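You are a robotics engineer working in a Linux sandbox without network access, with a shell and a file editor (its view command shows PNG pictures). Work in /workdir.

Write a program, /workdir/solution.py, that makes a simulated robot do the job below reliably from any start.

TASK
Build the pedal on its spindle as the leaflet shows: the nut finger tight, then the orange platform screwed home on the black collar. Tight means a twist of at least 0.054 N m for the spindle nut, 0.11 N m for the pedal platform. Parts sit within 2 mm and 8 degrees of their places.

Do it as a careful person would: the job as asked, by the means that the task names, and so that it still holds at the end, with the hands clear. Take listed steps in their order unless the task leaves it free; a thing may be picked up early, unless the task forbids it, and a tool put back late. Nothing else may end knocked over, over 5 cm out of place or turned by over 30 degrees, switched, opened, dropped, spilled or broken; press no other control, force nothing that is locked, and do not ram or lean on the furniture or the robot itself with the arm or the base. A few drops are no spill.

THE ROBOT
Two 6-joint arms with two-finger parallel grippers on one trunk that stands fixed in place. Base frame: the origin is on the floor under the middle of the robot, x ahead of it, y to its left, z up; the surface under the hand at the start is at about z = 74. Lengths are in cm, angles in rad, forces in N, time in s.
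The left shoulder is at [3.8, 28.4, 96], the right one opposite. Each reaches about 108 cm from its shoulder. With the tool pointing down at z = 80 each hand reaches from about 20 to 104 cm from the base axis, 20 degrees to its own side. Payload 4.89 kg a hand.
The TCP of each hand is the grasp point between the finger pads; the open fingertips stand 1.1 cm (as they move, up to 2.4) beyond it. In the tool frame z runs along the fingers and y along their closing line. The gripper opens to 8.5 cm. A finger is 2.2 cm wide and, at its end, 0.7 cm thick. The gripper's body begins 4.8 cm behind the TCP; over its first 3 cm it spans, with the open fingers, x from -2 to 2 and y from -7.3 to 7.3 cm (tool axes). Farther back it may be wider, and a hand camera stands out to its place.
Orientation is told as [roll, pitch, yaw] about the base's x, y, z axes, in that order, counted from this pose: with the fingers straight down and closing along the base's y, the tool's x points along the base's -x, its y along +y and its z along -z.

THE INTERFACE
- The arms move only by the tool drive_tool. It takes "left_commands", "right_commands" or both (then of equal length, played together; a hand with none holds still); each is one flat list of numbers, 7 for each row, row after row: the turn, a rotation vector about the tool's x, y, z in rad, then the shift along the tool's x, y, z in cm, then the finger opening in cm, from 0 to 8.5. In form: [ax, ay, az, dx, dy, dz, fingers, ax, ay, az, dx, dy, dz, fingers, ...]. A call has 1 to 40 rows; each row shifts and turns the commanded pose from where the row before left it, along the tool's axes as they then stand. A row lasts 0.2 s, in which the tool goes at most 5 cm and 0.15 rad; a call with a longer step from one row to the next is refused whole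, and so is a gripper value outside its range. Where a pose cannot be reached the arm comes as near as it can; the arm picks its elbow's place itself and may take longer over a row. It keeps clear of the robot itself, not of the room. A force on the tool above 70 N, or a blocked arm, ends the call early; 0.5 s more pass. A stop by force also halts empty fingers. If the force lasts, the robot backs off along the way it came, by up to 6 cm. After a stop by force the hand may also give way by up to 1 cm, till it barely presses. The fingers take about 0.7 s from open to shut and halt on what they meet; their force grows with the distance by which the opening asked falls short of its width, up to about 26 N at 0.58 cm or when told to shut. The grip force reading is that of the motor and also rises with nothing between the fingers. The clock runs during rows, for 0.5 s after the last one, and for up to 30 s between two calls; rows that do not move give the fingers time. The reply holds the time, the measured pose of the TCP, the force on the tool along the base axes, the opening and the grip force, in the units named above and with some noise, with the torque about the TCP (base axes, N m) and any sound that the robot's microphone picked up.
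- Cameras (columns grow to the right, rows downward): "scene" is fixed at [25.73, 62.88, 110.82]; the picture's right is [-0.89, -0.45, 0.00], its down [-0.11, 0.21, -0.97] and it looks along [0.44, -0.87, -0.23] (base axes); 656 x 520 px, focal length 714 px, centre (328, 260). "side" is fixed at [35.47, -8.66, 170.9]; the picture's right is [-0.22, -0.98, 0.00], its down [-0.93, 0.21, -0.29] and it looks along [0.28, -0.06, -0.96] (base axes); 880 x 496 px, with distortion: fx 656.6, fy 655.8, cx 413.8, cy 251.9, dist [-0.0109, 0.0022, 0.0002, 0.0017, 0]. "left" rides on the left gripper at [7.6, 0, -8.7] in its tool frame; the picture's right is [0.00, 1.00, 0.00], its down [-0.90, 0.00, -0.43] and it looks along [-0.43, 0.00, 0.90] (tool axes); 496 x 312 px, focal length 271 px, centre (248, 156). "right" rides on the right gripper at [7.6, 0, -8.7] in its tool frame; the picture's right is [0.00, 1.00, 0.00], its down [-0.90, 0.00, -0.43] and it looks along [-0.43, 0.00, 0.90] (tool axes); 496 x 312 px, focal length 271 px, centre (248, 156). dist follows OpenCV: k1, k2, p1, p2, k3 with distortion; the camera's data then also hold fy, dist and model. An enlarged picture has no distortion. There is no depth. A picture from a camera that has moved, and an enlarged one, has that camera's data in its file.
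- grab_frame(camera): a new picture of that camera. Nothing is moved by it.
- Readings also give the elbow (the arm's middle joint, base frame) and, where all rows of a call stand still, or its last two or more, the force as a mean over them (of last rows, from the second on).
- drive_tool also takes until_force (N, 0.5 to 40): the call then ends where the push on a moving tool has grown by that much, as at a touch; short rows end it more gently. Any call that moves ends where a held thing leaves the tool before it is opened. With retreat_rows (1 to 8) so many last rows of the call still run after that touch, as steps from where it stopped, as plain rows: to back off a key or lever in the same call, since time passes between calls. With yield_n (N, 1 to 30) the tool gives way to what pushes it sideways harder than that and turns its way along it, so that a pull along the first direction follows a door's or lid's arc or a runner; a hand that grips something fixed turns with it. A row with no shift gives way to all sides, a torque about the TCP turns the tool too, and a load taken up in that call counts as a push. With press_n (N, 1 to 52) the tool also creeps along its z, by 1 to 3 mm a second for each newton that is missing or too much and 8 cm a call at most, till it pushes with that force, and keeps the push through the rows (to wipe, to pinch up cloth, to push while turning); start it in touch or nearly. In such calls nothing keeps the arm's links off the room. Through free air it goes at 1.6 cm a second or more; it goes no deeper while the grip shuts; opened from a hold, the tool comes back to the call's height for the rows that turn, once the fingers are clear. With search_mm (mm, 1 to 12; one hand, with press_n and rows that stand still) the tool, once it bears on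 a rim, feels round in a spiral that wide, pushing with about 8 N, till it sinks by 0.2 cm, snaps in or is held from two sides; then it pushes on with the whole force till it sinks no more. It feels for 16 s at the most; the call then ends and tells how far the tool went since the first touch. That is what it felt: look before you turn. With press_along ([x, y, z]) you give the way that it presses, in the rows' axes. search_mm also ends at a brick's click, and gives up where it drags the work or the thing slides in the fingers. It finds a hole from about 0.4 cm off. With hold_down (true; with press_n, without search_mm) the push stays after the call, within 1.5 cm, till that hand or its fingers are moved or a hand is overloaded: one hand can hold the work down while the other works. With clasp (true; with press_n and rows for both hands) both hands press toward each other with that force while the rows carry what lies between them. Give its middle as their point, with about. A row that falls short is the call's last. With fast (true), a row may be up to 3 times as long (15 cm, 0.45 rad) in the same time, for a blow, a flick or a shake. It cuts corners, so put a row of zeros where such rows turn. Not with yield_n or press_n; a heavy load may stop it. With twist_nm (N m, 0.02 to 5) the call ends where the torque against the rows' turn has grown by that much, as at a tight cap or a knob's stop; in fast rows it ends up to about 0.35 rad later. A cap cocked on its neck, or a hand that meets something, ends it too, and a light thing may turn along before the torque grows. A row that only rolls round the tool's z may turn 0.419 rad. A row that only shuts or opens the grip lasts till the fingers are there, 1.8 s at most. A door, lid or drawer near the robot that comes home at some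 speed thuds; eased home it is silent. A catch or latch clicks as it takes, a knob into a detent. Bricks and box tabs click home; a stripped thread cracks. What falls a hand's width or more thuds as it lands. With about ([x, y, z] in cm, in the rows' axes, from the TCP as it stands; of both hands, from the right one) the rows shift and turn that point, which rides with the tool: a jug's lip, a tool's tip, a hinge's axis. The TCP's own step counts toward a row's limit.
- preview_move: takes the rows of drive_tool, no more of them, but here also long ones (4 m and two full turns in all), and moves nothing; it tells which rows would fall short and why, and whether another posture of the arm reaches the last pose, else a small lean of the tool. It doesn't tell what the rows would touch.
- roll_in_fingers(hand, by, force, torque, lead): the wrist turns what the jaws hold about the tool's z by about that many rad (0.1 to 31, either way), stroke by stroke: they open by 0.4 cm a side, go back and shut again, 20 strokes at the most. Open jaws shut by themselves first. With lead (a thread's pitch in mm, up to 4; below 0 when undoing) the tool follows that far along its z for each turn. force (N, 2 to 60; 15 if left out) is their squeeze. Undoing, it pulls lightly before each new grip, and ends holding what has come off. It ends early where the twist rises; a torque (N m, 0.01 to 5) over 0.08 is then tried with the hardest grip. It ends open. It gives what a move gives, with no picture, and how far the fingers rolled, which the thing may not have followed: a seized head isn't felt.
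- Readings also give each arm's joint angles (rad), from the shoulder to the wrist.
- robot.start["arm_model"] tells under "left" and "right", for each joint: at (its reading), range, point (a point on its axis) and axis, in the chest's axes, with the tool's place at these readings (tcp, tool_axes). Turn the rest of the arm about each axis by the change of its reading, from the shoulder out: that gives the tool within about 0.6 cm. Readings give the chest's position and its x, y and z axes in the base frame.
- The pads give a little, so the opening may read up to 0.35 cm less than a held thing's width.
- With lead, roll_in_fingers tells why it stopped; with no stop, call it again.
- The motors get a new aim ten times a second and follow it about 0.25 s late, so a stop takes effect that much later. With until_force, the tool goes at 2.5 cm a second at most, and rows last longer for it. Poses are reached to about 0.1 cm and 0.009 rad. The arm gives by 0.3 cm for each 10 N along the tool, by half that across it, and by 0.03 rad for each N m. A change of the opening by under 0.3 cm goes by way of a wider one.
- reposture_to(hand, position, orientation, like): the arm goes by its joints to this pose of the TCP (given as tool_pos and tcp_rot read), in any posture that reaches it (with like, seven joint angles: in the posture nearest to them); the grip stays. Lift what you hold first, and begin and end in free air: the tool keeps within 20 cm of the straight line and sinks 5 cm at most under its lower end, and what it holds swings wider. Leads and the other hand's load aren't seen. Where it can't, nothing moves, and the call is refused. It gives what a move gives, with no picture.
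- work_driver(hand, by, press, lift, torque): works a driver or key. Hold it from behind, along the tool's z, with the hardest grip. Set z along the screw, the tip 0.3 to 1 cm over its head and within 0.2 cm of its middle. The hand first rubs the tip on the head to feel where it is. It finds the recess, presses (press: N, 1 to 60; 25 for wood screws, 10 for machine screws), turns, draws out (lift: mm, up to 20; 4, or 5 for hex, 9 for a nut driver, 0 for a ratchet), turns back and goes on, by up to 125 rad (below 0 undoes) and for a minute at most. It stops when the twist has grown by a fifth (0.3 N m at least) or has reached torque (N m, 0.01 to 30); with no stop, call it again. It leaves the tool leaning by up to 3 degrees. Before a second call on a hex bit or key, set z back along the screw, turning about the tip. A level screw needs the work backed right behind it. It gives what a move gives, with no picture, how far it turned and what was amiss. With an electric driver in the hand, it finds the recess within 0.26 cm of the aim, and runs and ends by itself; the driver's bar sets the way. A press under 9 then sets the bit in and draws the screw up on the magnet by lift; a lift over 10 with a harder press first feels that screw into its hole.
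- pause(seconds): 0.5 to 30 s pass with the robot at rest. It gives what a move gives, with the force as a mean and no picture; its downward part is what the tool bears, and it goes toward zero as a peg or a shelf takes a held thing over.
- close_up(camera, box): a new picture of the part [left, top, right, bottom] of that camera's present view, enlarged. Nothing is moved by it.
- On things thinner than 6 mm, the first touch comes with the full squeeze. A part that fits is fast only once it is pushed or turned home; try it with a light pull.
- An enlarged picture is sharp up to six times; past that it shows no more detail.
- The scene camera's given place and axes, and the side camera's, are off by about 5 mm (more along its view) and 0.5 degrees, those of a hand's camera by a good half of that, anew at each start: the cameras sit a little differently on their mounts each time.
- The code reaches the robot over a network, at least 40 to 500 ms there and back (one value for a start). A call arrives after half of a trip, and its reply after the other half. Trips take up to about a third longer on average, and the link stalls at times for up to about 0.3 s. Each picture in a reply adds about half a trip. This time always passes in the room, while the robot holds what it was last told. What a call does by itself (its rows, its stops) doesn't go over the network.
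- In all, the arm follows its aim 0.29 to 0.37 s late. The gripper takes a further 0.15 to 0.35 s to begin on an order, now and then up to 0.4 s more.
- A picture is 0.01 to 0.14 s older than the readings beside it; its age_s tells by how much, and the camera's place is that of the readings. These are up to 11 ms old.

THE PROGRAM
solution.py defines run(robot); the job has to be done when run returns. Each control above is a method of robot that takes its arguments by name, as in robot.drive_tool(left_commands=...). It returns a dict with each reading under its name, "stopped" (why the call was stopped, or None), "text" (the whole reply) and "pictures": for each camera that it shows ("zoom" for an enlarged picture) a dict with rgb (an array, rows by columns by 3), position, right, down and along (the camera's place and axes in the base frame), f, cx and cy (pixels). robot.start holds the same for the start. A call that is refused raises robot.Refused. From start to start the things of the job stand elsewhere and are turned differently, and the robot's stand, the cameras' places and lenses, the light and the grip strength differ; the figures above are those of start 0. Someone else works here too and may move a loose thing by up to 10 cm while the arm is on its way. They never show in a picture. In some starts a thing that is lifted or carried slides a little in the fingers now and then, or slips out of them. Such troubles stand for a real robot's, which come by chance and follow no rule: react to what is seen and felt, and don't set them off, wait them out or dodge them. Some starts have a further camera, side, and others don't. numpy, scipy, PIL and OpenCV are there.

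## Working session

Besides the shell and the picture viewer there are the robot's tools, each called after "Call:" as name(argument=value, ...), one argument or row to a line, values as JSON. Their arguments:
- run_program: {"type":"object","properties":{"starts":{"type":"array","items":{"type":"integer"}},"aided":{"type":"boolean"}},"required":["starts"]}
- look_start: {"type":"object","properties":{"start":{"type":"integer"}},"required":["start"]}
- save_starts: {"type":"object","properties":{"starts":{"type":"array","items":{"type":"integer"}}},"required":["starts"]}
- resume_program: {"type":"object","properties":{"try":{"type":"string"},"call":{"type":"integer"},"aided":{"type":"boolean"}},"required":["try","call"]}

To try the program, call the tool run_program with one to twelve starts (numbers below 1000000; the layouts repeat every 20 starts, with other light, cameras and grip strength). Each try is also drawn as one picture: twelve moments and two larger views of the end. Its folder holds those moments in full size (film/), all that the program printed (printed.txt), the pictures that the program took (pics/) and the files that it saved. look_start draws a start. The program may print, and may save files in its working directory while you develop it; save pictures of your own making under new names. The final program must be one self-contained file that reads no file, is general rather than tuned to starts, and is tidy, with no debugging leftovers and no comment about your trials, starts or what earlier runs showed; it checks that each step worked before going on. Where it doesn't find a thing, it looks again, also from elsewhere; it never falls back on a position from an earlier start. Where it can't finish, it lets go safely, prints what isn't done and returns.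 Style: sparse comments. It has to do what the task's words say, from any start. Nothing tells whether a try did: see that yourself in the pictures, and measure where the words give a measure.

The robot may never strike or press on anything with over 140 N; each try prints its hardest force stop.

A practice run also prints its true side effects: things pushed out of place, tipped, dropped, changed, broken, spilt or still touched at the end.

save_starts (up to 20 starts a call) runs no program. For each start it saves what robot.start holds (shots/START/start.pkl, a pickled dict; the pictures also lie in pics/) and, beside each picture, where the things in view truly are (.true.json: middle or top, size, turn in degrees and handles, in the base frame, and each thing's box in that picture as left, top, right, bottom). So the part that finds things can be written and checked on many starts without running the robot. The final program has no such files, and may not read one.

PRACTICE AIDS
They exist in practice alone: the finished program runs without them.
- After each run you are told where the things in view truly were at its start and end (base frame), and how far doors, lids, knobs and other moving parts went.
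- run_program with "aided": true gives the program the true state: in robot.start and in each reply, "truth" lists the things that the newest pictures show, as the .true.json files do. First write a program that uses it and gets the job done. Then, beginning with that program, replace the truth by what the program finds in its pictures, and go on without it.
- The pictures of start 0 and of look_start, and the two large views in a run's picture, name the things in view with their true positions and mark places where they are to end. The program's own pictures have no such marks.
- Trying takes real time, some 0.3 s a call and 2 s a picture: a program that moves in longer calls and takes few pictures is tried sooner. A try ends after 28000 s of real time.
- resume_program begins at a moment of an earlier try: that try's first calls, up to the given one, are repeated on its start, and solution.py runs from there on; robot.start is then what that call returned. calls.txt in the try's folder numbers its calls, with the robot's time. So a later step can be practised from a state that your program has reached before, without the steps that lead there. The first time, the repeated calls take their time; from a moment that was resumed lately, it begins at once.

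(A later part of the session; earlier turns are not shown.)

```bash
cd /workdir; cat > tools/tr.sh <<'E'
#!/bin/sh
# usage: tr.sh run pattern [width]
f=/workdir/runs/$1/trace.txt; [ -f $f ] || f=/workdir/runs/$1/printed.txt
grep -E "$2" $f | sed -e 's/stopped in row \([0-9]*\) ([a-z]* hand): the force on the tool changed by as[a-z ]*/FSTOP\1 /' -e 's/\[View, View, View\]//' -e 's/\[[a-z, ]*platform\],* *//' -e 's/, /,/g' | cut -c1-${3:-230}
E
chmod +x tools/tr.sh; tools/tr.sh 016_start0 'measure_load|feel|RAISED|STOP|SOUND|inspect|locate|set_down' | head -75
```

```text
n45 t68   l.locate(seal,Plate) -> <seal [63.2,6.51,76.25] tilt0 yaw0 m0.58 e6.3> | at [60.69,9.66,92.04] d[-0.01,0.04,-0.02] F[-0.1,0.8,-0.3] Tz0.01 gap8.55/0.0 pic19 TRUE seal [63.2,6.5,76.2] y-90 t0 cpu7
n49 t76    l.feel([63.2,6.51,78.31],4,0.300) -> None | at [63.22,6.36,78.38] d[0.02,-0.15,0.07] F[0.8,0.2,0.8] Tz0.01 gap2.78/0.0
n52 t78    l.measure_load() -> <seal [63.11,6.43,76.4] tilt2 yaw0 m0.53 e5.9> | at [63.23,6.43,78.39] d[0.03,-0.08,0.08] F[0.5,0.8,-0.1] Tz0.03 gap1.8/25.6 load[0.11,-0.0,1.99] p-0.022 pic21 TRUE seal [63.2,6.4,76.2] y-90 t0
n55 t84  l.measure_load() -> <seal [69.07,-12.21,87.88] tilt0 yaw-0 m0.50 e5.2> | at [69.13,-12.21,89.88] d[-0.08,-0.15,-0.01] F[0.4,0.5,-0.5] Tz0.0 gap1.8/26.5 load[0.11,0.0,2.0] p-0.026 pic22 TRUE seal [69.2,-12.2,87.7] y-91 t2
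n57 t91   l.feel([69.24,-11.99,82.3],5.000) -> FSTOP25 | at [69.38,-11.96,85.04] d[0.14,0.04,0.0] F[-0.3,0.9,0.6] Tz0.02 gap1.8/25.8
n59 t92   l.measure_load() -> <seal [69.26,-11.96,83.44] tilt1 yaw-0 m0.40 e3.5> | at [69.34,-11.96,85.43] d[0.07,0.03,-0.01] F[-0.6,-0.3,0.4] Tz0.02 gap1.8/26.0 load[0.12,0.0,1.99] p-0.038 pic23 TRUE seal [69.4,-11.9,83.3] y-91 t
n61 t95   l.feel([69.23,-11.99,82.29],5.000) -> FSTOP5 | at [69.38,-11.99,85.03] d[0.13,-0.01,-0.0] F[-0.6,0.0,0.4] Tz0.0 gap1.8/25.6
n63 t96   l.measure_load() -> <seal [69.35,-11.98,83.44] tilt1 yaw-0 m0.41 e3.6> | at [69.39,-11.98,85.43] d[0.1,0.0,-0.0] F[-0.8,-1.0,-0.1] Tz-0.01 gap1.8/26.4 load[0.12,-0.0,1.99] p-0.046 pic24 TRUE seal [69.5,-12.0,83.3] y-91 t
n65 t98   l.feel([69.33,-11.99,82.3],5.000) -> FSTOP4 | at [69.35,-11.99,85.03] d[0.01,0.0,-0.0] F[-0.1,0.2,0.9] Tz-0.03 gap1.8/26.3
n67 t99   l.measure_load() -> <seal [69.26,-12.03,83.45] tilt0 yaw-0 m0.42 e3.8> | at [69.27,-12.02,85.44] d[-0.05,-0.02,0.01] F[0.1,0.5,0.1] Tz0.03 gap1.8/26.1 load[0.11,-0.0,1.99] p-0.050 pic25 TRUE seal [69.4,-12.0,83.3] y-91 t
n69 t104   l.feel([69.07,-11.99,82.29],5.000) -> FSTOP16 | at [69.13,-11.95,82.78] d[0.06,0.04,-0.0] F[0.0,0.4,0.7] Tz0.02 gap1.8/25.8
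n74 t111  l.inspect(seal,5.550) -> <seal [69.2,-11.98,80.63] tilt2 yaw0 m0.42 e3.4> | at [58.97,-17.51,91.83] d[-0.02,0.03,-0.15] F[0.5,0.3,0.4] Tz-0.01 gap8.47/0.1 pic27 TRUE seal [69.2,-12.0,80.6] y-90 t0
n86 t133   l.locate(collar,Plate) -> <collar [72.91,1.55,76.95] tilt0 yaw0 m0.48 e6.0> | at [70.41,-1.53,92.64] d[-0.01,0.04,-0.0] F[0.3,-0.1,0.6] Tz-0.01 gap8.47/0.0 pic33 TRUE collar [72.9,1.5,76.9] y-95 t0 cpu8
n90 t141    l.feel([72.91,1.55,78.6],4,0.300) -> None | at [72.93,1.56,78.47] d[0.02,0.01,-0.13] F[-0.2,0.2,0.2] Tz-0.01 gap3.2/0.1
n93 t144    l.measure_load() -> <collar [72.99,1.55,76.83] tilt1 yaw-0 m0.50 e5.8> | at [72.93,1.56,78.48] d[0.02,0.01,-0.12] F[0.4,-1.2,0.2] Tz0.04 gap2.18/24.3 load[-0.06,0.0,1.65] p-0.011 pic35 TRUE collar [72.9,1.5,76.9] y-95 
n96 t149  l.measure_load() -> <collar [69.23,-11.97,88.4] tilt1 yaw-0 m0.51 e6.2> | at [69.14,-11.97,90.06] d[0.03,0.02,-0.14] F[0.6,-0.4,-0.3] Tz-0.04 gap2.18/24.7 load[-0.07,0.0,1.66] p-0.002 pic36 TRUE collar [69.2,-12.0,88.5] 
n98 t158   l.feel([69.11,-12.0,83.06],5.000) -> None | at [69.17,-11.99,83.3] d[0.06,0.01,0.24] F[1.7,1.3,3.0] Tz0.04 gap2.18/24.9
n103 t165  l.inspect(collar,5.950) -> <collar [69.14,-12.01,81.76] tilt1 yaw-0 m0.47 e5.0> | at [59.03,-17.53,92.84] d[0.02,0.02,-0.11] F[0.0,0.5,0.3] Tz0.0 gap8.45/0.1 pic38 TRUE collar [69.2,-12.0,81.7] y-96 t0
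n115 t184   l.locate(bearing,Plate) -> <bearing [66.89,0.97,75.1] tilt0 yaw-0 m0.73 e7.5> | at [64.37,-2.25,91.01] d[-0.07,-0.07,-0.03] F[-0.5,0.5,0.2] Tz0.02 gap8.45/0.0 pic44 TRUE bearing [66.9,1.0,75.0] y-82 t0 cpu5
n119 t192    l.feel([66.89,0.97,77.33],4,0.300) -> None | at [66.91,1.03,77.31] d[0.02,0.06,-0.02] F[0.9,0.1,0.0] Tz-0.01 gap2.25/0.0
n122 t195    l.measure_load() -> <bearing [66.93,1.03,75.03] tilt1 yaw-0 m0.66 e6.3> | at [66.92,1.03,77.39] d[0.03,0.06,0.06] F[0.5,-0.7,0.6] Tz0.0 gap1.27/24.0 load[0.0,-0.0,2.36] p0.009 pic46 TRUE bearing [66.9,1.0,75.1] y-82 t
n125 t200  l.measure_load() -> <bearing [69.12,-12.01,87.95] tilt10 yaw-32 m0.47 e3.6> | at [69.11,-12.01,90.35] d[-0.06,-0.01,0.03] F[0.0,-0.9,0.6] Tz0.02 gap1.27/24.6 load[-0.03,-0.0,2.4] p-0.166 pic47 TRUE bearing [69.1,-12.0,8
n127 t204   l.feel([68.75,-11.99,84.96],5.000) -> FSTOP8 | at [68.84,-11.98,88.75] d[0.08,0.02,-0.0] F[0.3,-1.1,-0.8] Tz0.0 gap1.27/24.2
n129 t205   l.measure_load() -> <bearing [69.25,-11.97,86.92] tilt1 yaw-31 m0.51 e4.2> | at [68.82,-11.97,89.28] d[0.04,0.02,0.09] F[0.1,-0.3,0.2] Tz0.04 gap1.27/24.5 load[-0.03,-0.0,2.4] p-0.158 pic48 TRUE bearing [69.2,-12.0,86.
n131 t208   l.feel([68.77,-11.99,84.97],5.000) -> FSTOP6 | at [68.87,-11.98,88.67] d[0.09,0.01,-0.0] F[1.5,-0.6,-1.5] Tz0.01 gap1.27/24.3
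n133 t209   l.measure_load() -> <bearing [69.32,-11.97,86.8] tilt8 yaw-31 m0.60 e5.5> | at [68.89,-11.98,89.2] d[0.08,0.0,0.09] F[0.1,1.0,0.1] Tz0.02 gap1.27/23.9 load[-0.05,-0.0,2.44] p-0.008 pic49 TRUE bearing [69.2,-12.0,86.9] 
n135 t212   l.feel([69.23,-11.99,85.04],5.000) -> FSTOP3 | at [69.24,-11.97,89.14] d[0.01,-0.02,0.0] F[-0.7,0.0,0.8] Tz0.02 gap1.27/24.7
n137 t213   l.measure_load() -> <bearing [69.33,-11.95,86.97] tilt2 yaw-31 m0.58 e5.2> | at [69.23,-11.95,89.43] d[-0.0,0.0,-0.08] F[0.9,0.8,0.2] Tz0.01 gap1.27/23.5 load[-0.08,-0.0,2.47] p0.020 pic50 TRUE bearing [69.2,-12.0,87.1
n139 t215   l.feel([69.03,-11.99,85.07],5.000) -> FSTOP5 | at [69.06,-12.01,89.32] d[0.01,0.0,-0.0] F[0.7,0.6,0.9] Tz-0.01 gap1.27/24.1
n141 t216   l.measure_load() -> <bearing [69.19,-11.98,87.09] tilt12 yaw-31 m0.49 e3.8> | at [69.06,-11.99,89.7] d[0.01,0.02,-0.01] F[0.1,-0.2,-0.4] Tz-0.06 gap1.27/24.1 load[-0.19,-0.0,2.6] p-0.190 pic51 TRUE bearing [69.0,-12.0,
n143 t220   l.feel([68.5,-11.87,85.12],5.000) -> FSTOP6 | at [68.45,-11.86,89.2] d[-0.05,0.0,-0.0] F[-0.4,0.0,1.0] Tz0.02 gap1.27/24.5
n145 t221   l.measure_load() -> <bearing [69.08,-11.85,87.1] tilt11 yaw-31 m0.55 e4.9> | at [68.45,-11.85,89.62] d[-0.03,0.01,0.01] F[-0.5,0.2,-0.4] Tz0.0 gap1.27/24.7 load[-0.16,-0.0,2.59] p0.005 pic52 TRUE bearing [68.9,-11.8,87
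n147 t224   l.feel([69.03,-12.11,85.2],5.000) -> FSTOP5 | at [68.97,-12.06,89.3] d[-0.03,0.04,-0.0] F[-0.5,-1.1,0.7] Tz-0.04 gap1.27/24.3
n149 t225   l.measure_load() -> <bearing [69.15,-12.04,87.25] tilt3 yaw-31 m0.57 e5.2> | at [69.06,-12.03,89.71] d[0.04,0.05,0.01] F[1.3,-0.5,0.0] Tz0.01 gap1.27/24.5 load[-0.08,-0.0,2.46] p0.041 pic53 TRUE bearing [69.0,-12.0,87.
n151 t228   l.feel([69.41,-11.99,85.06],5.000) -> FSTOP5 | at [69.39,-11.99,89.14] d[-0.02,-0.01,-0.0] F[0.0,0.1,0.4] Tz-0.02 gap1.27/24.2
n153 t229   l.measure_load() -> <bearing [69.42,-12.07,87.1] tilt0 yaw-31 m0.56 e5.0> | at [69.44,-12.07,89.56] d[0.02,-0.06,0.01] F[-0.1,-0.3,-0.1] Tz0.02 gap1.27/23.7 load[-0.09,-0.0,2.46] p0.037 pic54 TRUE bearing [69.3,-12.1,8
n155 t232   l.feel([68.96,-11.99,85.06],5.000) -> FSTOP5 | at [68.98,-11.95,89.28] d[0.03,0.04,0.0] F[0.5,0.0,-0.3] Tz-0.02 gap1.27/24.3
n157 t233   l.measure_load() -> <bearing [68.93,-12.11,87.31] tilt3 yaw-31 m0.55 e5.0> | at [68.96,-12.11,89.74] d[0.0,-0.08,0.04] F[-0.6,0.1,0.2] Tz0.02 gap1.27/24.0 load[-0.08,-0.0,2.43] p0.091 pic55 TRUE bearing [68.8,-12.1,87.
n159 t236   l.feel([69.32,-11.77,85.03],5.000) -> FSTOP5 | at [69.41,-11.78,89.24] d[0.09,-0.01,-0.0] F[0.2,0.1,0.8] Tz0.02 gap1.27/23.8
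n161 t237   l.measure_load() -> <bearing [69.15,-11.74,87.14] tilt14 yaw-32 m0.48 e3.7> | at [69.26,-11.74,89.59] d[-0.04,0.02,-0.04] F[-0.1,-0.1,-0.2] Tz0.01 gap1.27/24.3 load[-0.11,-0.0,2.45] p-0.150 pic56 TRUE bearing [69.0,-11
n163 t240   l.feel([68.7,-12.21,85.01],5.000) -> FSTOP5 | at [68.67,-12.23,89.24] d[-0.03,-0.0,-0.0] F[0.0,-0.5,1.3] Tz0.01 gap1.27/23.9
n165 t241   l.measure_load() -> <bearing [69.21,-12.23,87.14] tilt14 yaw-32 m0.55 e5.0> | at [68.68,-12.24,89.63] d[-0.01,-0.01,-0.01] F[1.2,-0.1,-0.1] Tz0.02 gap1.27/23.8 load[-0.14,-0.0,2.54] p0.096 pic57 TRUE bearing [69.0,-12.
n166 t243   l.set_down()
n169 t250    l.feel([57.25,-12.11,76.79],3) -> None | at [57.36,-12.13,76.8] d[0.11,-0.02,0.01] F[-0.2,-0.3,0.5] Tz-0.01 gap1.27/24.3
n170 t252   set_down -> None | at [57.36,-12.13,76.8] d[0.11,-0.02,0.01] F[-0.1,0.2,-0.7] Tz0.02 gap2.16/0.1
n175 t260  l.inspect(bearing,7.800) -> None | at [59.04,-6.36,94.35] d[0.03,0.05,0.11] F[-0.2,-0.5,-0.7] Tz-0.02 gap8.49/0.1 pic59
n187 t279   l.locate(bearing,Plate) -> <bearing [73.01,5.15,75.1] tilt0 yaw-177 m0.71 e7.1> | at [70.6,8.25,91.1] d[-0.01,-0.01,0.03] F[-0.5,-0.9,0.5] Tz-0.04 gap8.49/0.0 pic65 TRUE bearing [73.0,5.2,75.0] y-80 t0 cpu4
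n191 t287    l.feel([73.01,5.15,77.33],4,0.300) -> None | at [73.04,5.23,77.27] d[0.03,0.08,-0.06] F[0.3,-0.3,-0.5] Tz-0.07 gap1.88/0.1
n194 t290    l.measure_load() -> <bearing [73.04,5.12,75.0] tilt2 yaw-177 m0.58 e5.2> | at [73.04,5.23,77.27] d[0.03,0.08,-0.06] F[-0.1,0.2,0.5] Tz0.02 gap1.29/23.4 load[-0.12,0.0,2.27] p-0.022 pic67 TRUE bearing [73.0,5.2,75.1] y
n197 t296  l.measure_load() -> <bearing [69.05,-11.92,87.98] tilt9 yaw-90 m0.50 e4.1> | at [68.95,-11.91,90.15] d[-0.04,0.06,-0.04] F[-0.2,0.2,0.4] Tz0.02 gap1.29/23.0 load[-0.05,-0.0,2.17] p-0.171 pic68 TRUE bearing [69.1,-11.9,8
n199 t300   l.feel([68.76,-11.99,84.73],5.000) -> FSTOP7 | at [68.75,-11.96,88.59] d[-0.01,0.02,-0.0] F[0.3,-0.3,0.0] Tz0.02 gap1.29/23.4
n201 t301   l.measure_load() -> <bearing [69.26,-11.83,86.97] tilt0 yaw-90 m0.52 e4.2> | at [68.81,-11.83,89.12] d[0.04,0.1,0.09] F[-0.5,0.1,0.5] Tz0.01 gap1.29/23.7 load[-0.07,-0.0,2.19] p-0.175 pic69 TRUE bearing [69.2,-11.8,87.
n203 t304   l.feel([68.73,-11.99,84.75],5.000) -> FSTOP6 | at [68.76,-11.97,88.52] d[0.02,0.01,-0.0] F[0.6,0.3,-0.9] Tz-0.02 gap1.29/23.6
n205 t305   l.measure_load() -> <bearing [69.29,-11.97,86.75] tilt9 yaw-89 m0.60 e5.4> | at [68.75,-11.98,89.0] d[0.0,-0.0,0.06] F[0.1,0.0,-0.3] Tz0.0 gap1.29/23.7 load[-0.15,-0.0,2.31] p-0.018 pic70 TRUE bearing [69.2,-12.0,86.8]
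n207 t308   l.feel([69.11,-11.99,84.9],5.000) -> FSTOP4 | at [69.14,-11.98,88.97] d[0.02,0.02,-0.0] F[-0.4,0.0,0.1] Tz-0.01 gap1.29/23.4
n209 t309   l.measure_load() -> <bearing [69.34,-11.98,87.16] tilt2 yaw-90 m0.57 e5.1> | at [69.16,-11.97,89.44] d[0.03,0.02,0.05] F[0.4,-0.7,0.6] Tz-0.02 gap1.29/23.8 load[-0.14,0.0,2.28] p0.009 pic71 TRUE bearing [69.2,-12.0,87.
n211 t311   l.feel([68.94,-11.99,84.89],5.000) -> FSTOP4 | at [68.94,-12.01,89.16] d[0.02,-0.04,0.0] F[-0.5,0.0,0.2] Tz0.0 gap1.29/23.2
n213 t312   l.measure_load() -> <bearing [68.96,-12.01,87.4] tilt12 yaw-90 m0.51 e4.1> | at [68.92,-12.01,89.58] d[0.0,-0.03,0.01] F[0.8,0.1,-0.1] Tz0.0 gap1.29/23.6 load[-0.07,-0.0,2.18] p-0.197 pic72 TRUE bearing [68.9,-12.0,87.
n215 t316   l.feel([68.68,-11.87,84.72],5.000) -> FSTOP7 | at [68.72,-11.96,88.6] d[0.03,-0.08,-0.0] F[-0.1,-1.4,0.2] Tz0.0 gap1.29/23.2
n217 t317   l.measure_load() -> <bearing [69.14,-11.84,86.93] tilt1 yaw-89 m0.52 e4.2> | at [68.64,-11.85,89.06] d[-0.03,0.02,0.04] F[0.1,0.2,-0.3] Tz0.01 gap1.29/23.7 load[-0.07,-0.0,2.19] p-0.184 pic73 TRUE bearing [69.1,-11.9,8
n219 t319   l.feel([68.71,-12.11,84.74],5.000) -> FSTOP3 | at [68.72,-12.0,88.87] d[0.01,0.1,-0.0] F[-1.5,2.8,-1.1] Tz0.01 gap1.29/23.6
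n221 t320   l.measure_load() -> <bearing [69.18,-12.2,87.21] tilt0 yaw-90 m0.50 e4.0> | at [68.7,-12.19,89.34] d[-0.01,-0.06,0.05] F[0.1,-0.6,-0.4] Tz0.0 gap1.29/23.0 load[-0.07,-0.0,2.18] p-0.197 pic74 TRUE bearing [69.2,-12.2,87
n223 t323   l.feel([68.9,-11.99,84.73],5.000) -> FSTOP4 | at [68.91,-12.1,89.1] d[0.02,-0.07,-0.0] F[0.0,0.6,-0.6] Tz-0.04 gap1.29/23.8
n225 t324   l.measure_load() -> <bearing [69.54,-11.99,87.33] tilt8 yaw-90 m0.58 e5.1> | at [68.95,-12.0,89.55] d[0.04,0.02,0.03] F[0.7,-0.7,0.3] Tz0.01 gap1.29/23.9 load[-0.14,-0.0,2.3] p-0.062 pic75 TRUE bearing [69.4,-12.0,87.4
n227 t327   l.feel([68.67,-11.99,84.88],5.000) -> FSTOP6 | at [68.7,-11.99,89.11] d[0.02,-0.01,-0.0] F[-0.5,-0.7,0.4] Tz0.02 gap1.29/23.3
n229 t328   l.measure_load() -> <bearing [68.97,-11.9,87.23] tilt2 yaw-90 m0.58 e5.2> | at [68.66,-11.89,89.51] d[-0.01,0.07,-0.0] F[-0.3,0.1,0.2] Tz-0.01 gap1.29/23.4 load[-0.16,-0.0,2.29] p-0.025 pic76 TRUE bearing [68.9,-11.9,8
n231 t331   l.feel([68.96,-11.77,84.89],5.000) -> FSTOP4 | at [68.99,-11.83,89.13] d[0.04,-0.06,0.0] F[0.0,-0.5,0.6] Tz-0.05 gap1.29/23.1
n233 t332   l.measure_load() -> <bearing [69.29,-11.79,87.14] tilt0 yaw-90 m0.57 e5.1> | at [69.08,-11.78,89.43] d[0.09,-0.0,-0.07] F[-0.3,-0.2,-0.6] Tz0.02 gap1.29/23.2 load[-0.16,-0.0,2.29] p-0.025 pic77 TRUE bearing [69.2,-11.8
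n235 t335   l.feel([68.96,-12.21,84.89],5.000) -> FSTOP4 | at [68.96,-12.25,89.14] d[-0.01,-0.03,-0.0] F[-0.2,-0.3,0.9] Tz0.02 gap1.29/23.8
n237 t336   l.measure_load() -> <bearing [69.19,-12.27,87.26] tilt0 yaw-89 m0.56 e4.9> | at [68.98,-12.26,89.56] d[0.01,-0.03,0.01] F[0.7,-0.2,-0.3] Tz-0.05 gap1.29/23.7 load[-0.16,-0.0,2.3] p-0.018 pic78 TRUE bearing [69.1,-12.3,
n238 t338   l.set_down()
n241 t345    l.feel([57.07,-12.47,76.55],3) -> FSTOP8 | at [57.07,-12.34,76.93] d[0.01,0.13,0.0] F[-0.5,0.7,1.3] Tz0.0 gap1.29/23.6
n242 t346   set_down -> None | at [57.07,-12.34,76.92] d[0.01,0.13,-0.01] F[0.8,0.2,-0.2] Tz-0.01 gap2.21/0.0
n247 t354  l.inspect(bearing,7.800) -> None | at [58.84,-6.35,94.27] d[-0.11,0.06,0.05] F[-0.2,-0.5,0.2] Tz-0.01 gap8.51/0.1 pic80
n259 t372   l.locate(bearing,Plate) -> <bearing [79.88,2.11,74.64] tilt73 yaw3 m0.62 e5.7> | at [77.63,4.5,90.99] d[-0.02,-0.01,-0.04] F[0.8,0.7,-0.1] Tz-0.01 gap8.51/0.0 pic86 TRUE sleeve [68.2,4.0,77.1] y-90 t0 cpu3
```

```bash
cd /workdir; ls; wc -l src/*.py; cat tools/build.sh; cat devrun.py
```

```text
__pycache__
base.py
devlog.py
devrun.py
devutil.py
pics
prog.py
runs
shots
solution.py
src
start0
tools
view
  282 src/10_base.py
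  106 src/20_plates.py
   53 src/30_survey.py
  253 src/40_parts.py
  148 src/50_bench.py
  135 src/60_grasps.py
  205 src/70_hand.py
  179 src/80_job.py
 1361 total
#!/bin/sh
cd /workdir; cat src/*.py > prog.py
"""Dev wrapper: traces calls of the program and logs pictures."""
import functools, time, traceback, pickle, numpy as np
def fmt(x):
    n=type(x).__name__
    if n=='Part':
        return f"<{x.kind.name} {np.round(x.middle,2).tolist()} tilt{np.degrees(x.tilt):.0f} yaw{np.degrees(np.arctan2(x.axes[1,0],x.axes[0,0])):.0f} m{x.match:.2f} e{x.evidence:.1f}>"
    if n in('Kind','Hexagon','Frame'): return x.name
    if n=='Grasp': return f"G({np.round(x.tcp,2).tolist()} {fmt(x.axes)} op{x.opening:.2f})"
    if n in('Hand','Arm'): return x.side
    if isinstance(x,np.ndarray):
        if x.shape==(3,3):
            yaw=np.arctan2(-x[0,1],x[1,1]); return f"yp({yaw:.2f},{np.arctan2(-x[0,2]*np.cos(yaw)-x[1,2]*np.sin(yaw),-x[2,2]):.2f})"
        return str(np.round(x,2).tolist()) if x.size<8 else f'arr{x.shape}'
    if isinstance(x,(float,np.floating)): return f'{x:.3f}'
    if isinstance(x,(list,tuple)): return '['+', '.join(fmt(i) for i in x[:7])+(f' ..{len(x)}' if len(x)>7 else '')+']'
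    if isinstance(x,str): return x[:70]
    if x is None or isinstance(x,(int,bool,np.bool_)): return str(x)
    return n
class Spy:
    def __init__(s,robot):
        s._r=robot; s.start=robot.start; s.Refused=robot.Refused; s.log=[]; s.stack=[]; s.n=0; s.seen={}
        s.last={k:v for k,v in robot.start.items() if k not in('pictures','arm_model','truth','text')}
        s.truth=robot.start.get('truth')
    def __getattr__(s,name):
        f=getattr(s._r,name)
        def call(**k):
            s.n+=1; r=f(**k)
            s.last.update({a:b for a,b in r.items() if a not in('pictures','arm_model','truth','text')})
            snd=[l for l in r['text'].split('\n') if 'sound' in l.lower()]
            if snd: print('      SOUND',snd)
            if r.get('stopped') and 'as much as was asked' not in r['stopped']: print('      STOP',name,r['stopped'][:230])
            for c,p in (r.get('pictures') or {}).items():
                s.truth=r.get('truth')
                s.log.append(dict(p,cam=k.get('camera'),read=dict(s.last),truth=r.get('truth'),tag='/'.join(s.stack[-2:]),n=s.n))
            return r
        return call
def short(t): return f"{t['name'].split()[-1]} {t['centre']} y{t['yaw']:.0f} t{t['tilt']}"
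def install(P,spy,trace,quiet=()):
    def wrap(owner,name):
        f=getattr(owner,name)
        @functools.wraps(f)
        def g(*a,**k):
            d=len(spy.stack); hand=a[0] if a and type(a[0]).__name__=='Hand' else None
            args=', '.join(fmt(x) for x in a if x is not hand and type(x).__name__ not in('Job','Bench','Relief'))
            head=f"{' '*d}{hand.side[0]+'.' if hand else ''}{name}({args[:170]}{' '+fmt(list(k.items())) if k else ''})"
            if name not in quiet: print(f"n{spy.n} t{spy.last['clock']:.0f} {head}")
            spy.stack.append(name); t=time.process_time(); n0=len(spy.log)
            try: r=f(*a,**k)
            except BaseException as e:
                print(f"n{spy.n} {head} RAISED {type(e).__name__} {str(e)[:150]}"); raise
            finally: spy.stack.pop()
            out=f"n{spy.n} t{spy.last['clock']:.0f} {head if name in quiet else ' '*d+name} -> {fmt(r)}"
            if hand:
                h=hand.side; L=spy.last
                out+=f" | at {L[h+'_tool_pos']} d{(hand.pose()[0]-hand.aim).round(2).tolist()} F{L[h+'_contact_force']} Tz{L[h+'_wrist_torque'][2]} gap{L[h+'_finger_gap']}/{L[h+'_grip_force']}"
                if hand.load and name in('measure_load','pick'): out+=f" load{hand.load.middle.round(2).tolist()} p{hand.load.upright_pitch():.3f}"
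            if len(spy.log)>n0 and name not in('survey','stack','fetch','screw_nut','screw_platform'): out+=f" pic{len(spy.log)-1}"
            if type(r).__name__=='Part' and spy.truth:
                tt=[t for t in spy.truth if r.kind.name in t['name']]
                if tt: out+=' TRUE '+short(min(tt,key=lambda t:np.linalg.norm(t['centre']-r.middle)))
            if time.process_time()-t>3 and name in quiet: out+=f' cpu{time.process_time()-t:.0f}'
            print(out); return r
        setattr(owner,name,g)
    for n in trace:
        owner=next((o for o in(P.Job,P.Hand,P) if hasattr(o,n)),None)
        if owner is not None: wrap(owner,n)
LOUD='survey stack screw_nut screw_platform fetch pick set_down slide_on recover tighten'.split()
QUIET='calibrate locate detect mounting_grasp measure_load feel fingers inspect roll twist repose'.split()
def main(robot,P,body=None,loud=(),quiet=()):
    spy=Spy(robot); jobs=[]
    init=P.Job.__init__
    def i2(s,r): init(s,r); jobs.append(s)
    P.Job.__init__=i2
    install(P,spy,LOUD+QUIET+list(loud)+list(quiet),QUIET+list(quiet))
    try: (body or P.run)(spy)
    except Exception: traceback.print_exc(); print(traceback.format_exc())
    finally:
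        j=jobs[0] if jobs else None; st=None
        if j is not None and j.bench is not None:
            st=dict(plates=[(p.name,p.middle,p.yaw) for p in j.bench.plates],clutter=j.bench.clutter.astype(np.float16),cams={h.side:(h.mount,h.grey) for h in j.hands})
            print('PLATES',[(p.middle.round(3).tolist(),round(p.yaw,4)) for p in j.bench.plates])
        pickle.dump(dict(log=spy.log,state=st),open('log.pkl','wb'))
        print('END clock',spy.last['clock'],'calls',spy.n,'pics',len(spy.log))
```

```bash
cd /workdir; cat src/10_base.py src/20_plates.py src/30_survey.py
```

```text
"""Builds the pedal on its spindle. Lengths are in cm, angles in rad, forces in N, twists in N m."""
import itertools
from collections import namedtuple

import cv2
import numpy as np
from scipy.optimize import least_squares, minimize
from scipy.spatial.transform import Rotation

UP = np.array([0., 0., 1.])
DOWN = np.diag([-1., 1., -1.])
CAMERA_AT = np.array([7.63, 0., -8.68])
CAMERA_AXES = np.array([[0, 1, 0], [-.9026, 0, -.4304], [-.4304, 0, .9026]]).T
FOCAL, WIDTH, HEIGHT = 271., 496, 312
OPEN = 8.5


class Mishap(Exception):
    """A step went otherwise than planned; it may be tried again."""


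class GiveUp(Exception):
    """The job cannot be carried on."""


# ---- Geometry

def rot(vector):
    return Rotation.from_rotvec(vector).as_matrix()


def unit(vector):
    vector = np.asarray(vector, float)
    return vector / np.linalg.norm(vector, axis=-1, keepdims=True)


def heading(yaw):
    return np.array([np.cos(yaw), np.sin(yaw), 0.])


def bearing_of(vector):
    return np.arctan2(vector[1], vector[0])


def at_height(point, z):
    return np.array([point[0], point[1], z], float)


def apart(a, b):
    """The distance between two points as seen from above."""
    return np.linalg.norm((np.asarray(a) - b)[..., :2], axis=-1)


def wrap(angle, period=2 * np.pi):
    return (angle + period / 2) % period - period / 2


def ramp(value, start, full):
    return np.clip((value - start) / (full - start), 0, 1)


def level_grid(x_range, y_range, z, cell):
    x, y = np.meshgrid(np.arange(*x_range, cell), np.arange(*y_range, cell), indexing='ij')
    return np.stack([x, y, np.full_like(x, z)], -1)


def circle(radius, height):
    """Points round the z axis, and the steps between them."""
    angles = np.linspace(0, 2 * np.pi, int(radius * 40) + 6, endpoint=False)
    spokes = np.stack([np.cos(angles), np.sin(angles), 0 * angles], -1)
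    return radius * spokes + height * UP, np.cross(UP, spokes) * radius * angles[1]


def line(start, end, spacing=.13):
    start, end = np.asarray(start, float), np.asarray(end, float)
    n = max(2, int(np.linalg.norm(end - start) / spacing))
    return start + (np.arange(n)[:, None] + .5) / n * (end - start), np.tile((end - start) / n, (n, 1))


def fill_hull(image, pixels, value):
    cv2.fillConvexPoly(image, cv2.convexHull((pixels * 16).round().astype(np.int32)), float(value), shift=4)


# ---- The arm, its gripper and its camera

def pointing(yaw=0., pitch=0.):
    """Tool axes with the fingers down; a positive pitch raises the camera's side."""
    return rot([0, 0, yaw]) @ rot([0, pitch, 0]) @ DOWN


def yaw_and_pitch(axes):
    yaw = np.arctan2(-axes[0, 1], axes[1, 1])
    return np.array([yaw, np.arctan2(-axes[:, 2] @ heading(yaw), -axes[2, 2])])


def viewpoint(point, axes, distance):
    """Where the TCP has to be for the camera to look straight at this point."""
    return np.asarray(point, float) - axes @ (CAMERA_AXES[:, 2] * distance + CAMERA_AT)


def tip_reach(gap):
    """How far the fingertips stand beyond the TCP at this opening."""
    return float(np.interp(gap, [1.5, 2.5, 4, 6, 8.5], [2.41, 2.39, 2.24, 1.89, 1.07]))


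def finger_boxes(gap, opening):
    """The x, y and z ranges, in the tool's axes, that one finger sweeps between two openings."""
    tip, inner, outer = tip_reach(gap), gap / 2, opening / 2
    return [[(-1.1, 1.1), (inner, outer + .7), (tip - .7, tip)],
            [(-1.1, 1.1), (inner, outer + 1.35), (tip - 3.75, tip - .7)],
            [(-1.6, 1.6), (inner + .4, outer + 3.2), (tip - 5.7, tip - 3.2)],
            [(-2.1, 2.1), (0, min(7.3, outer + 5.4)), (-7.8, tip - 5.6)]]


BODY_BOXES = [[(-3.4, 3.4), (0, 7.2), (-10, -7.5)], [(-6.3, 10.8), (0, 3.), (-12, -7.5)],
              [(-4.5, 4.5), (0, 4.5), (-18, -10)], [(-7, 7), (0, 7), (-31, -17)]]


class Arm:
    """One arm; keeps track of the commanded pose from which the rows count."""

    def __init__(self, robot, side, readings):
        self.robot, self.side, self.readings = robot, side, readings
        self.sign = 1 if side == 'left' else -1
        self.opening = min(OPEN, self.read('finger_gap'))
        self.aim, self.aim_axes = self.pose()
        self.mount, self.grey = np.zeros(7), np.zeros(3)

    def read(self, name):
        return self.readings[f'{self.side}_{name}']

    def pose(self):
        axes = Rotation.from_euler('xyz', self.read('tcp_rot')).as_matrix() @ DOWN
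        return np.array(self.read('tool_pos'), float), axes

    def note(self, reply):
        self.readings.update(reply)
        return reply['stopped']

    def commands(self, rows):
        return {f'{self.side}_commands': [float(x) for row in rows for x in row]}

    def drive(self, rows, **options):
        for first in range(0, len(rows), 40):
            stop = self.note(self.robot.drive_tool(**self.commands(rows[first:first + 40]), **options))
            if stop:
                return stop
        return None

    def rows_for(self, path, turn_step=.14):
        rows, here, axes = [], self.aim, self.aim_axes
        for goal, goal_axes, step in path:
            turn, shift = Rotation.from_matrix(axes.T @ goal_axes).as_rotvec(), goal - here
            n = int(np.ceil(max(np.linalg.norm(shift) / step, np.linalg.norm(turn) / turn_step) - 1e-6))
            rows += [[*(turn / n), *(shift / n @ axes @ rot(turn * i / n)), self.opening] for i in range(n)]
            here, axes = goal, goal_axes
        return rows

    def follow(self, path, **options):
        """Drives through (position, axes, step) waypoints; returns why it stopped, if it did."""
        start = self.aim
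        stop = self.drive(self.rows_for(path) + [[0] * 6 + [self.opening]], **options)
        self.aim, self.aim_axes = path[-1][:2]
        actual, axes = self.pose()
        if stop and "row's line" in stop and len(path) == 1:
            way = unit(self.aim - start)
            self.aim = start + way * ((actual - start) @ way)
        elif stop or 'press_n' in options:
            self.aim, self.aim_axes = actual, axes
        return stop

    def go(self, path):
        """Follows a path through free air, and makes sure that the tool has arrived."""
        goal, axes, _ = path[-1]
        for _ in range(3):
            stop = self.follow(path)
            if stop:
                raise Mishap(stop)
            actual, actual_axes = self.pose()
            twist = Rotation.from_matrix(axes.T @ actual_axes).as_rotvec()
            if np.linalg.norm(actual - goal) < .35 and np.linalg.norm(twist) < .03:
                self.aim, self.aim_axes = goal + .3 * (actual - goal), axes @ rot(.3 * twist)
                return
            self.aim, self.aim_axes, path = actual, actual_axes, path[-1:]
        raise Mishap('a pose is out of reach')

    def move(self, goal, axes=None, step=4.):
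        self.go([(goal, self.aim_axes if axes is None else axes, step)])

    def feel(self, goal, force, step=.2, axes=None):
        """Moves toward the goal until the tool meets this force; tells whether it did."""
        return self.follow([(goal, self.aim_axes if axes is None else axes, step)], until_force=force)

    def reaches(self, path):
        rows = self.rows_for([(goal, axes, 400) for goal, axes, _ in path], np.pi)
        try:
            return 'every row is in reach' in self.robot.preview_move(**self.commands(rows))['text']
        except self.robot.Refused:
            return False

    def repose(self, goal, axes, like):
        """Goes to a pose by the joints, in the posture nearest to these joint angles."""
        orientation = Rotation.from_matrix(axes @ DOWN).as_euler('xyz').tolist()
        try:
            self.note(self.robot.reposture_to(hand=self.side, position=goal.tolist(), orientation=orientation,
                                              like=list(like)))
        except self.robot.Refused as refusal:
            raise Mishap(str(refusal))
        self.aim, self.aim_axes = self.pose()

    def fingers(self, opening):
        self.opening = opening
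        self.drive([[0] * 6 + [opening]])
        return self.read('finger_gap')

    def look(self, at=None, zoom=1.):
        if zoom == 1:
            return View(self, self.robot.grab_frame(camera=self.side)['pictures'][self.side])
        half = np.array([WIDTH, HEIGHT]) / zoom / 2
        middle = np.clip(View(self).project(at), half, [WIDTH, HEIGHT] - half)
        box = [int(round(x)) for x in (*(middle - half), *(middle + half))]
        return View(self, self.robot.close_up(camera=self.side, box=box)['pictures']['zoom'])


class View:
    """A hand camera's picture with the pose that the hand had."""
    table_tint = np.array([-.25, -.25])

    def __init__(self, arm, picture=None):
        picture = picture or dict(rgb=np.zeros((HEIGHT, WIDTH, 3)), f=FOCAL, cx=WIDTH / 2, cy=HEIGHT / 2)
        self.arm, self.rgb = arm, picture['rgb'].astype(np.float32)
        self.nominal_f, self.centre = picture['f'], np.array([picture['cx'], picture['cy']]) - .5
        self.tcp, self.tool = arm.pose()
        self.gap = arm.read('finger_gap')
        self.set_mount(arm.mount)

    def set_mount(self, mount):
        self.origin = self.tcp + self.tool @ (CAMERA_AT + mount[3:6])
        self.axes = self.tool @ CAMERA_AXES @ rot(mount[:3])
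        self.f = self.nominal_f * (1 + mount[6])

    def project(self, points):
        q = (np.asarray(points, float) - self.origin) @ self.axes
        return q[..., :2] / np.maximum(q[..., 2:], .1) * self.f + self.centre

    def on_level(self, pixels, z):
        pixels = (np.asarray(pixels, float) - self.centre) / self.f
        rays = np.concatenate([pixels, np.ones_like(pixels[..., :1])], -1) @ self.axes.T
        return self.origin + rays * (z - self.origin[2]) / rays[..., 2:]

    def scale(self, point):
        return self.f / np.linalg.norm(point - self.origin)

    def inside(self, pixels, margin=1):
        height, width = self.rgb.shape[:2]
        return np.all((pixels >= margin) & (pixels <= [width - 1 - margin, height - 1 - margin]), -1)

    def sample(self, pixels, image=None):
        image = self.rgb if image is None else image
        grid = np.asarray(pixels, np.float32).reshape(-1, pixels.shape[-2], 2)
        values = cv2.remap(image, grid, None, cv2.INTER_LINEAR, borderMode=cv2.BORDER_REPLICATE)
        return values.reshape(pixels.shape[:-1] + image.shape[2:])

    def past_fingers(self, margin=.3):
        """One where the hand's own fingers do not block the view, else zero."""
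        mask = np.ones(self.rgb.shape[:2], np.float32)
        for box, side in itertools.product(finger_boxes(self.gap, self.gap), (-1, 1)):
            corners = np.array(list(itertools.product(*(np.array(box) + [-margin, margin])))) * [1, side, 1]
            fill_hull(mask, self.project(self.tcp + corners @ self.tool.T), 0)
        return mask

    def tones(self):
        """Per pixel: log lightness, and red and blue against green, all counted from the trays' grey."""
        level = np.log(cv2.GaussianBlur(self.rgb, (0, 0), .7) + 4) - self.arm.grey
        light, tint = level.mean(2), level[..., ::2] - level[..., 1:2]
        table = np.linalg.norm(tint - self.table_tint, axis=-1) < .1
        ground = (table | (np.linalg.norm(tint, axis=-1) < .1)) & (abs(light) < .5)
        if ground.mean() > .2:
            light -= np.median((light - .17 * table)[ground])
        return np.dstack([light, tint]).astype(np.float32)


# ---- The stand and the trays, found by their corner screws

SCREW_Z, SCREW_R, SCREW_HEAD = 74.9, .375, .1
PLATES = {'stand': (6.4, 8.4), 'small parts': (14.4, 9.4), 'large parts': (14.4, 11.4)}
CORNERS = np.array([[-1, -1], [1, -1], [1, 1], [-1, 1]]) / 2


def ring_kernel(inner, outer, cell):
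    n = int(outer / cell + 1)
    r = np.hypot(*np.mgrid[-n:n + 1, -n:n + 1]) * cell
    kernel = np.clip((outer - r) / cell + .5, 0, 1) * np.clip((r - inner) / cell + .5, 0, 1)
    return (kernel / kernel.sum()).astype(np.float32)


def peaks(score, floor, spacing, most):
    top = (score >= cv2.dilate(score, np.ones((spacing, spacing), np.uint8))) & (score > floor)
    found = np.argwhere(top)
    return found[np.argsort(-score[top])[:most]]


def find_screws(view):
    """Places of bright, screw-sized dots on an even, darker ground."""
    cell = .12
    grid = level_grid((30, 105), (-65, 65), SCREW_Z, cell)
    pixels = view.project(grid)
    level = view.sample(pixels, np.log(view.rgb.min(2) + 12))
    ring = ring_kernel(.62, .8, cell)
    ground = cv2.filter2D(level, -1, ring)
    spread = np.sqrt(np.maximum(cv2.filter2D(level ** 2, -1, ring) - ground ** 2, 0))
    score = cv2.filter2D(level, -1, ring_kernel(-1, .36, cell)) - ground - 1.5 * spread
    score[~view.inside(pixels, 4)] = 0
    return grid[tuple(peaks(score, .1, 7, 120).T)]


def centre_screw(view, guess):
    """The pixel at the middle of the screw head near this place, or None if its rim is not whole."""
    angles = np.linspace(0, 2 * np.pi, 32, endpoint=False)
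    spokes = np.stack([np.cos(angles), np.sin(angles), 0 * angles], -1)
    radii = np.linspace(.2, .66, 24)
    grey, middle = view.rgb.min(2), np.array(guess, float)
    for _ in range(4):
        pixels = view.project(middle + spokes[:, None] * radii[:, None])
        if not view.inside(pixels).all():
            return None
        fall = np.maximum(-np.diff(view.sample(pixels, grey), axis=1), 0) ** 3 + 1e-6
        rim = fall @ (radii[1:] + radii[:-1]) / 2 / fall.sum(1)
        shift = 2 * rim @ spokes / len(rim)
        middle += shift
    if np.std(rim - spokes @ shift) > .04 or abs(rim.mean() - SCREW_R) > .1:
        return None
    return view.project(middle)


class Plate:
    """A plate that is screwed to the table at its four corners."""

    def __init__(self, name, middle, yaw):
        self.name, self.middle, self.yaw = name, np.array(middle, float), yaw
        self.pitch = np.array(PLATES[name])

    def place(self, xy):
        xy = np.asarray(xy, float)
        return self.middle + xy[..., :1] * heading(self.yaw) + xy[..., 1:] * heading(self.yaw + np.pi / 2)

    def screws(self):
        return self.place(CORNERS * self.pitch)

    def corners(self, margin=0.):
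        return self.place(CORNERS * (self.pitch + 1.6 + 2 * margin))

    def covers(self, point, margin=0.):
        local = (point - self.middle) @ rot(UP * self.yaw)
        return np.all(abs(local[..., :2]) < self.pitch / 2 + .8 + margin, -1)

    def border(self):
        along = np.linspace(.15, .85, 8)[:, None, None]
        return self.screws() * along + np.roll(self.screws(), 1, 0) * (1 - along)

    def looks_right(self, view):
        pixels = view.project(self.border())
        seen = view.inside(pixels)
        if seen.mean() < .5:
            return False
        red, green, blue = np.log(view.sample(pixels)[seen] + 5).T
        if self.name == 'stand':
            return np.mean((blue - red > .3) & (blue > green)) > .55
        return np.mean((abs(blue - red) < .45) & (abs(2 * green - blue - red) < .25) & (green < 5)) > .55


def find_plates(view):
    """Every plate of which this view shows at least three screws, as (screws seen, plate)."""
    dots = find_screws(view)
    apart = np.linalg.norm(dots[:, None] - dots, axis=-1)
    found = []
    for name, (a, b) in PLATES.items():
        for corner, first in np.argwhere(abs(apart - a) < .35):
            fits = (abs(apart[corner] - b) < .35) & (abs(apart[first] - np.hypot(a, b)) < .4)
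            for second in np.flatnonzero(fits):
                side = dots[first] - dots[corner]
                plate = Plate(name, (dots[first] + dots[second]) / 2, wrap(bearing_of(side), np.pi))
                count = np.sum(np.linalg.norm(plate.screws()[:, None] - dots, axis=-1).min(1) < .45)
                if plate.looks_right(view):
                    found.append((count, plate))
    return found


def best_plate(sightings, name, near=None):
    """The plate of this name that was seen most often and most fully."""
    named = [(n, p) for n, p in sightings if p.name == name and (near is None or apart(p.middle, near) < 30)]

    def votes(plate):
        return sum(n - 2.5 for n, p in named if apart(p.middle, plate.middle) < 1.2)
    return max((p for _, p in named), key=votes, default=None)


def calibrate(arms, views, plates):
    """Fits the two cameras' mounts and the plates' places to the screws in these views."""
    def unpack(x):
        for arm, mount in zip(arms, x[1:15].reshape(2, 7)):
            arm.mount = mount
        for view in views:
            view.set_mount(view.arm.mount)
        for plate, (px, py, yaw) in zip(plates, x[15:].reshape(-1, 3)):
            plate.middle, plate.yaw = np.array([px, py, x[0]]), yaw
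        return np.concatenate([plate.screws() for plate in plates])

    def misfit(x):
        screws = unpack(x)
        errors = [(view.project(screws[k]) - pixel) * FOCAL / view.f for view, k, pixel in marks]
        return np.r_[np.ravel(errors), .1 * (x - first) / slack]

    first = np.r_[SCREW_Z, np.zeros(14), np.ravel([[*p.middle[:2], p.yaw] for p in plates])]
    slack = np.r_[.3, [.02, .02, .02, .5, .5, .5, .01] * 2, [2., 2., .1] * len(plates)]
    x, dots = first, [find_screws(view) for view in views]
    for rough in (True, False):
        screws, marks = unpack(x), []
        for (view, seen), (k, screw) in itertools.product(zip(views, dots), enumerate(screws)):
            guess = min(seen, key=lambda dot: apart(dot, screw)) if rough and len(seen) else screw
            pixel = centre_screw(view, guess) if apart(guess, screw) < 1 else None
            if pixel is not None:
                marks.append((view, k, pixel))
        if any(sum(view.arm is arm and k < 4 for view, k, _ in marks) < 8 for arm in arms):
            return False
        fit = least_squares(misfit, x, loss='soft_l1' if rough else 'cauchy', f_scale=.3, x_scale=slack)
        x = fit.x
    unpack(x)
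    return np.median(abs(fit.fun[:2 * len(marks)])) < .35


def balance_colours(arm, views, trays):
    """Takes the colour that the trays have in this arm's camera as its neutral grey."""
    points, samples = np.concatenate([tray.border() for tray in trays]), []
    for view in views:
        if view.arm is arm:
            pixels = view.project(points)
            samples.append(view.sample(pixels)[view.inside(pixels) & (view.sample(pixels, view.past_fingers()) > .9)])
    arm.grey = np.median(np.log(np.concatenate(samples) + 4), 0)
```

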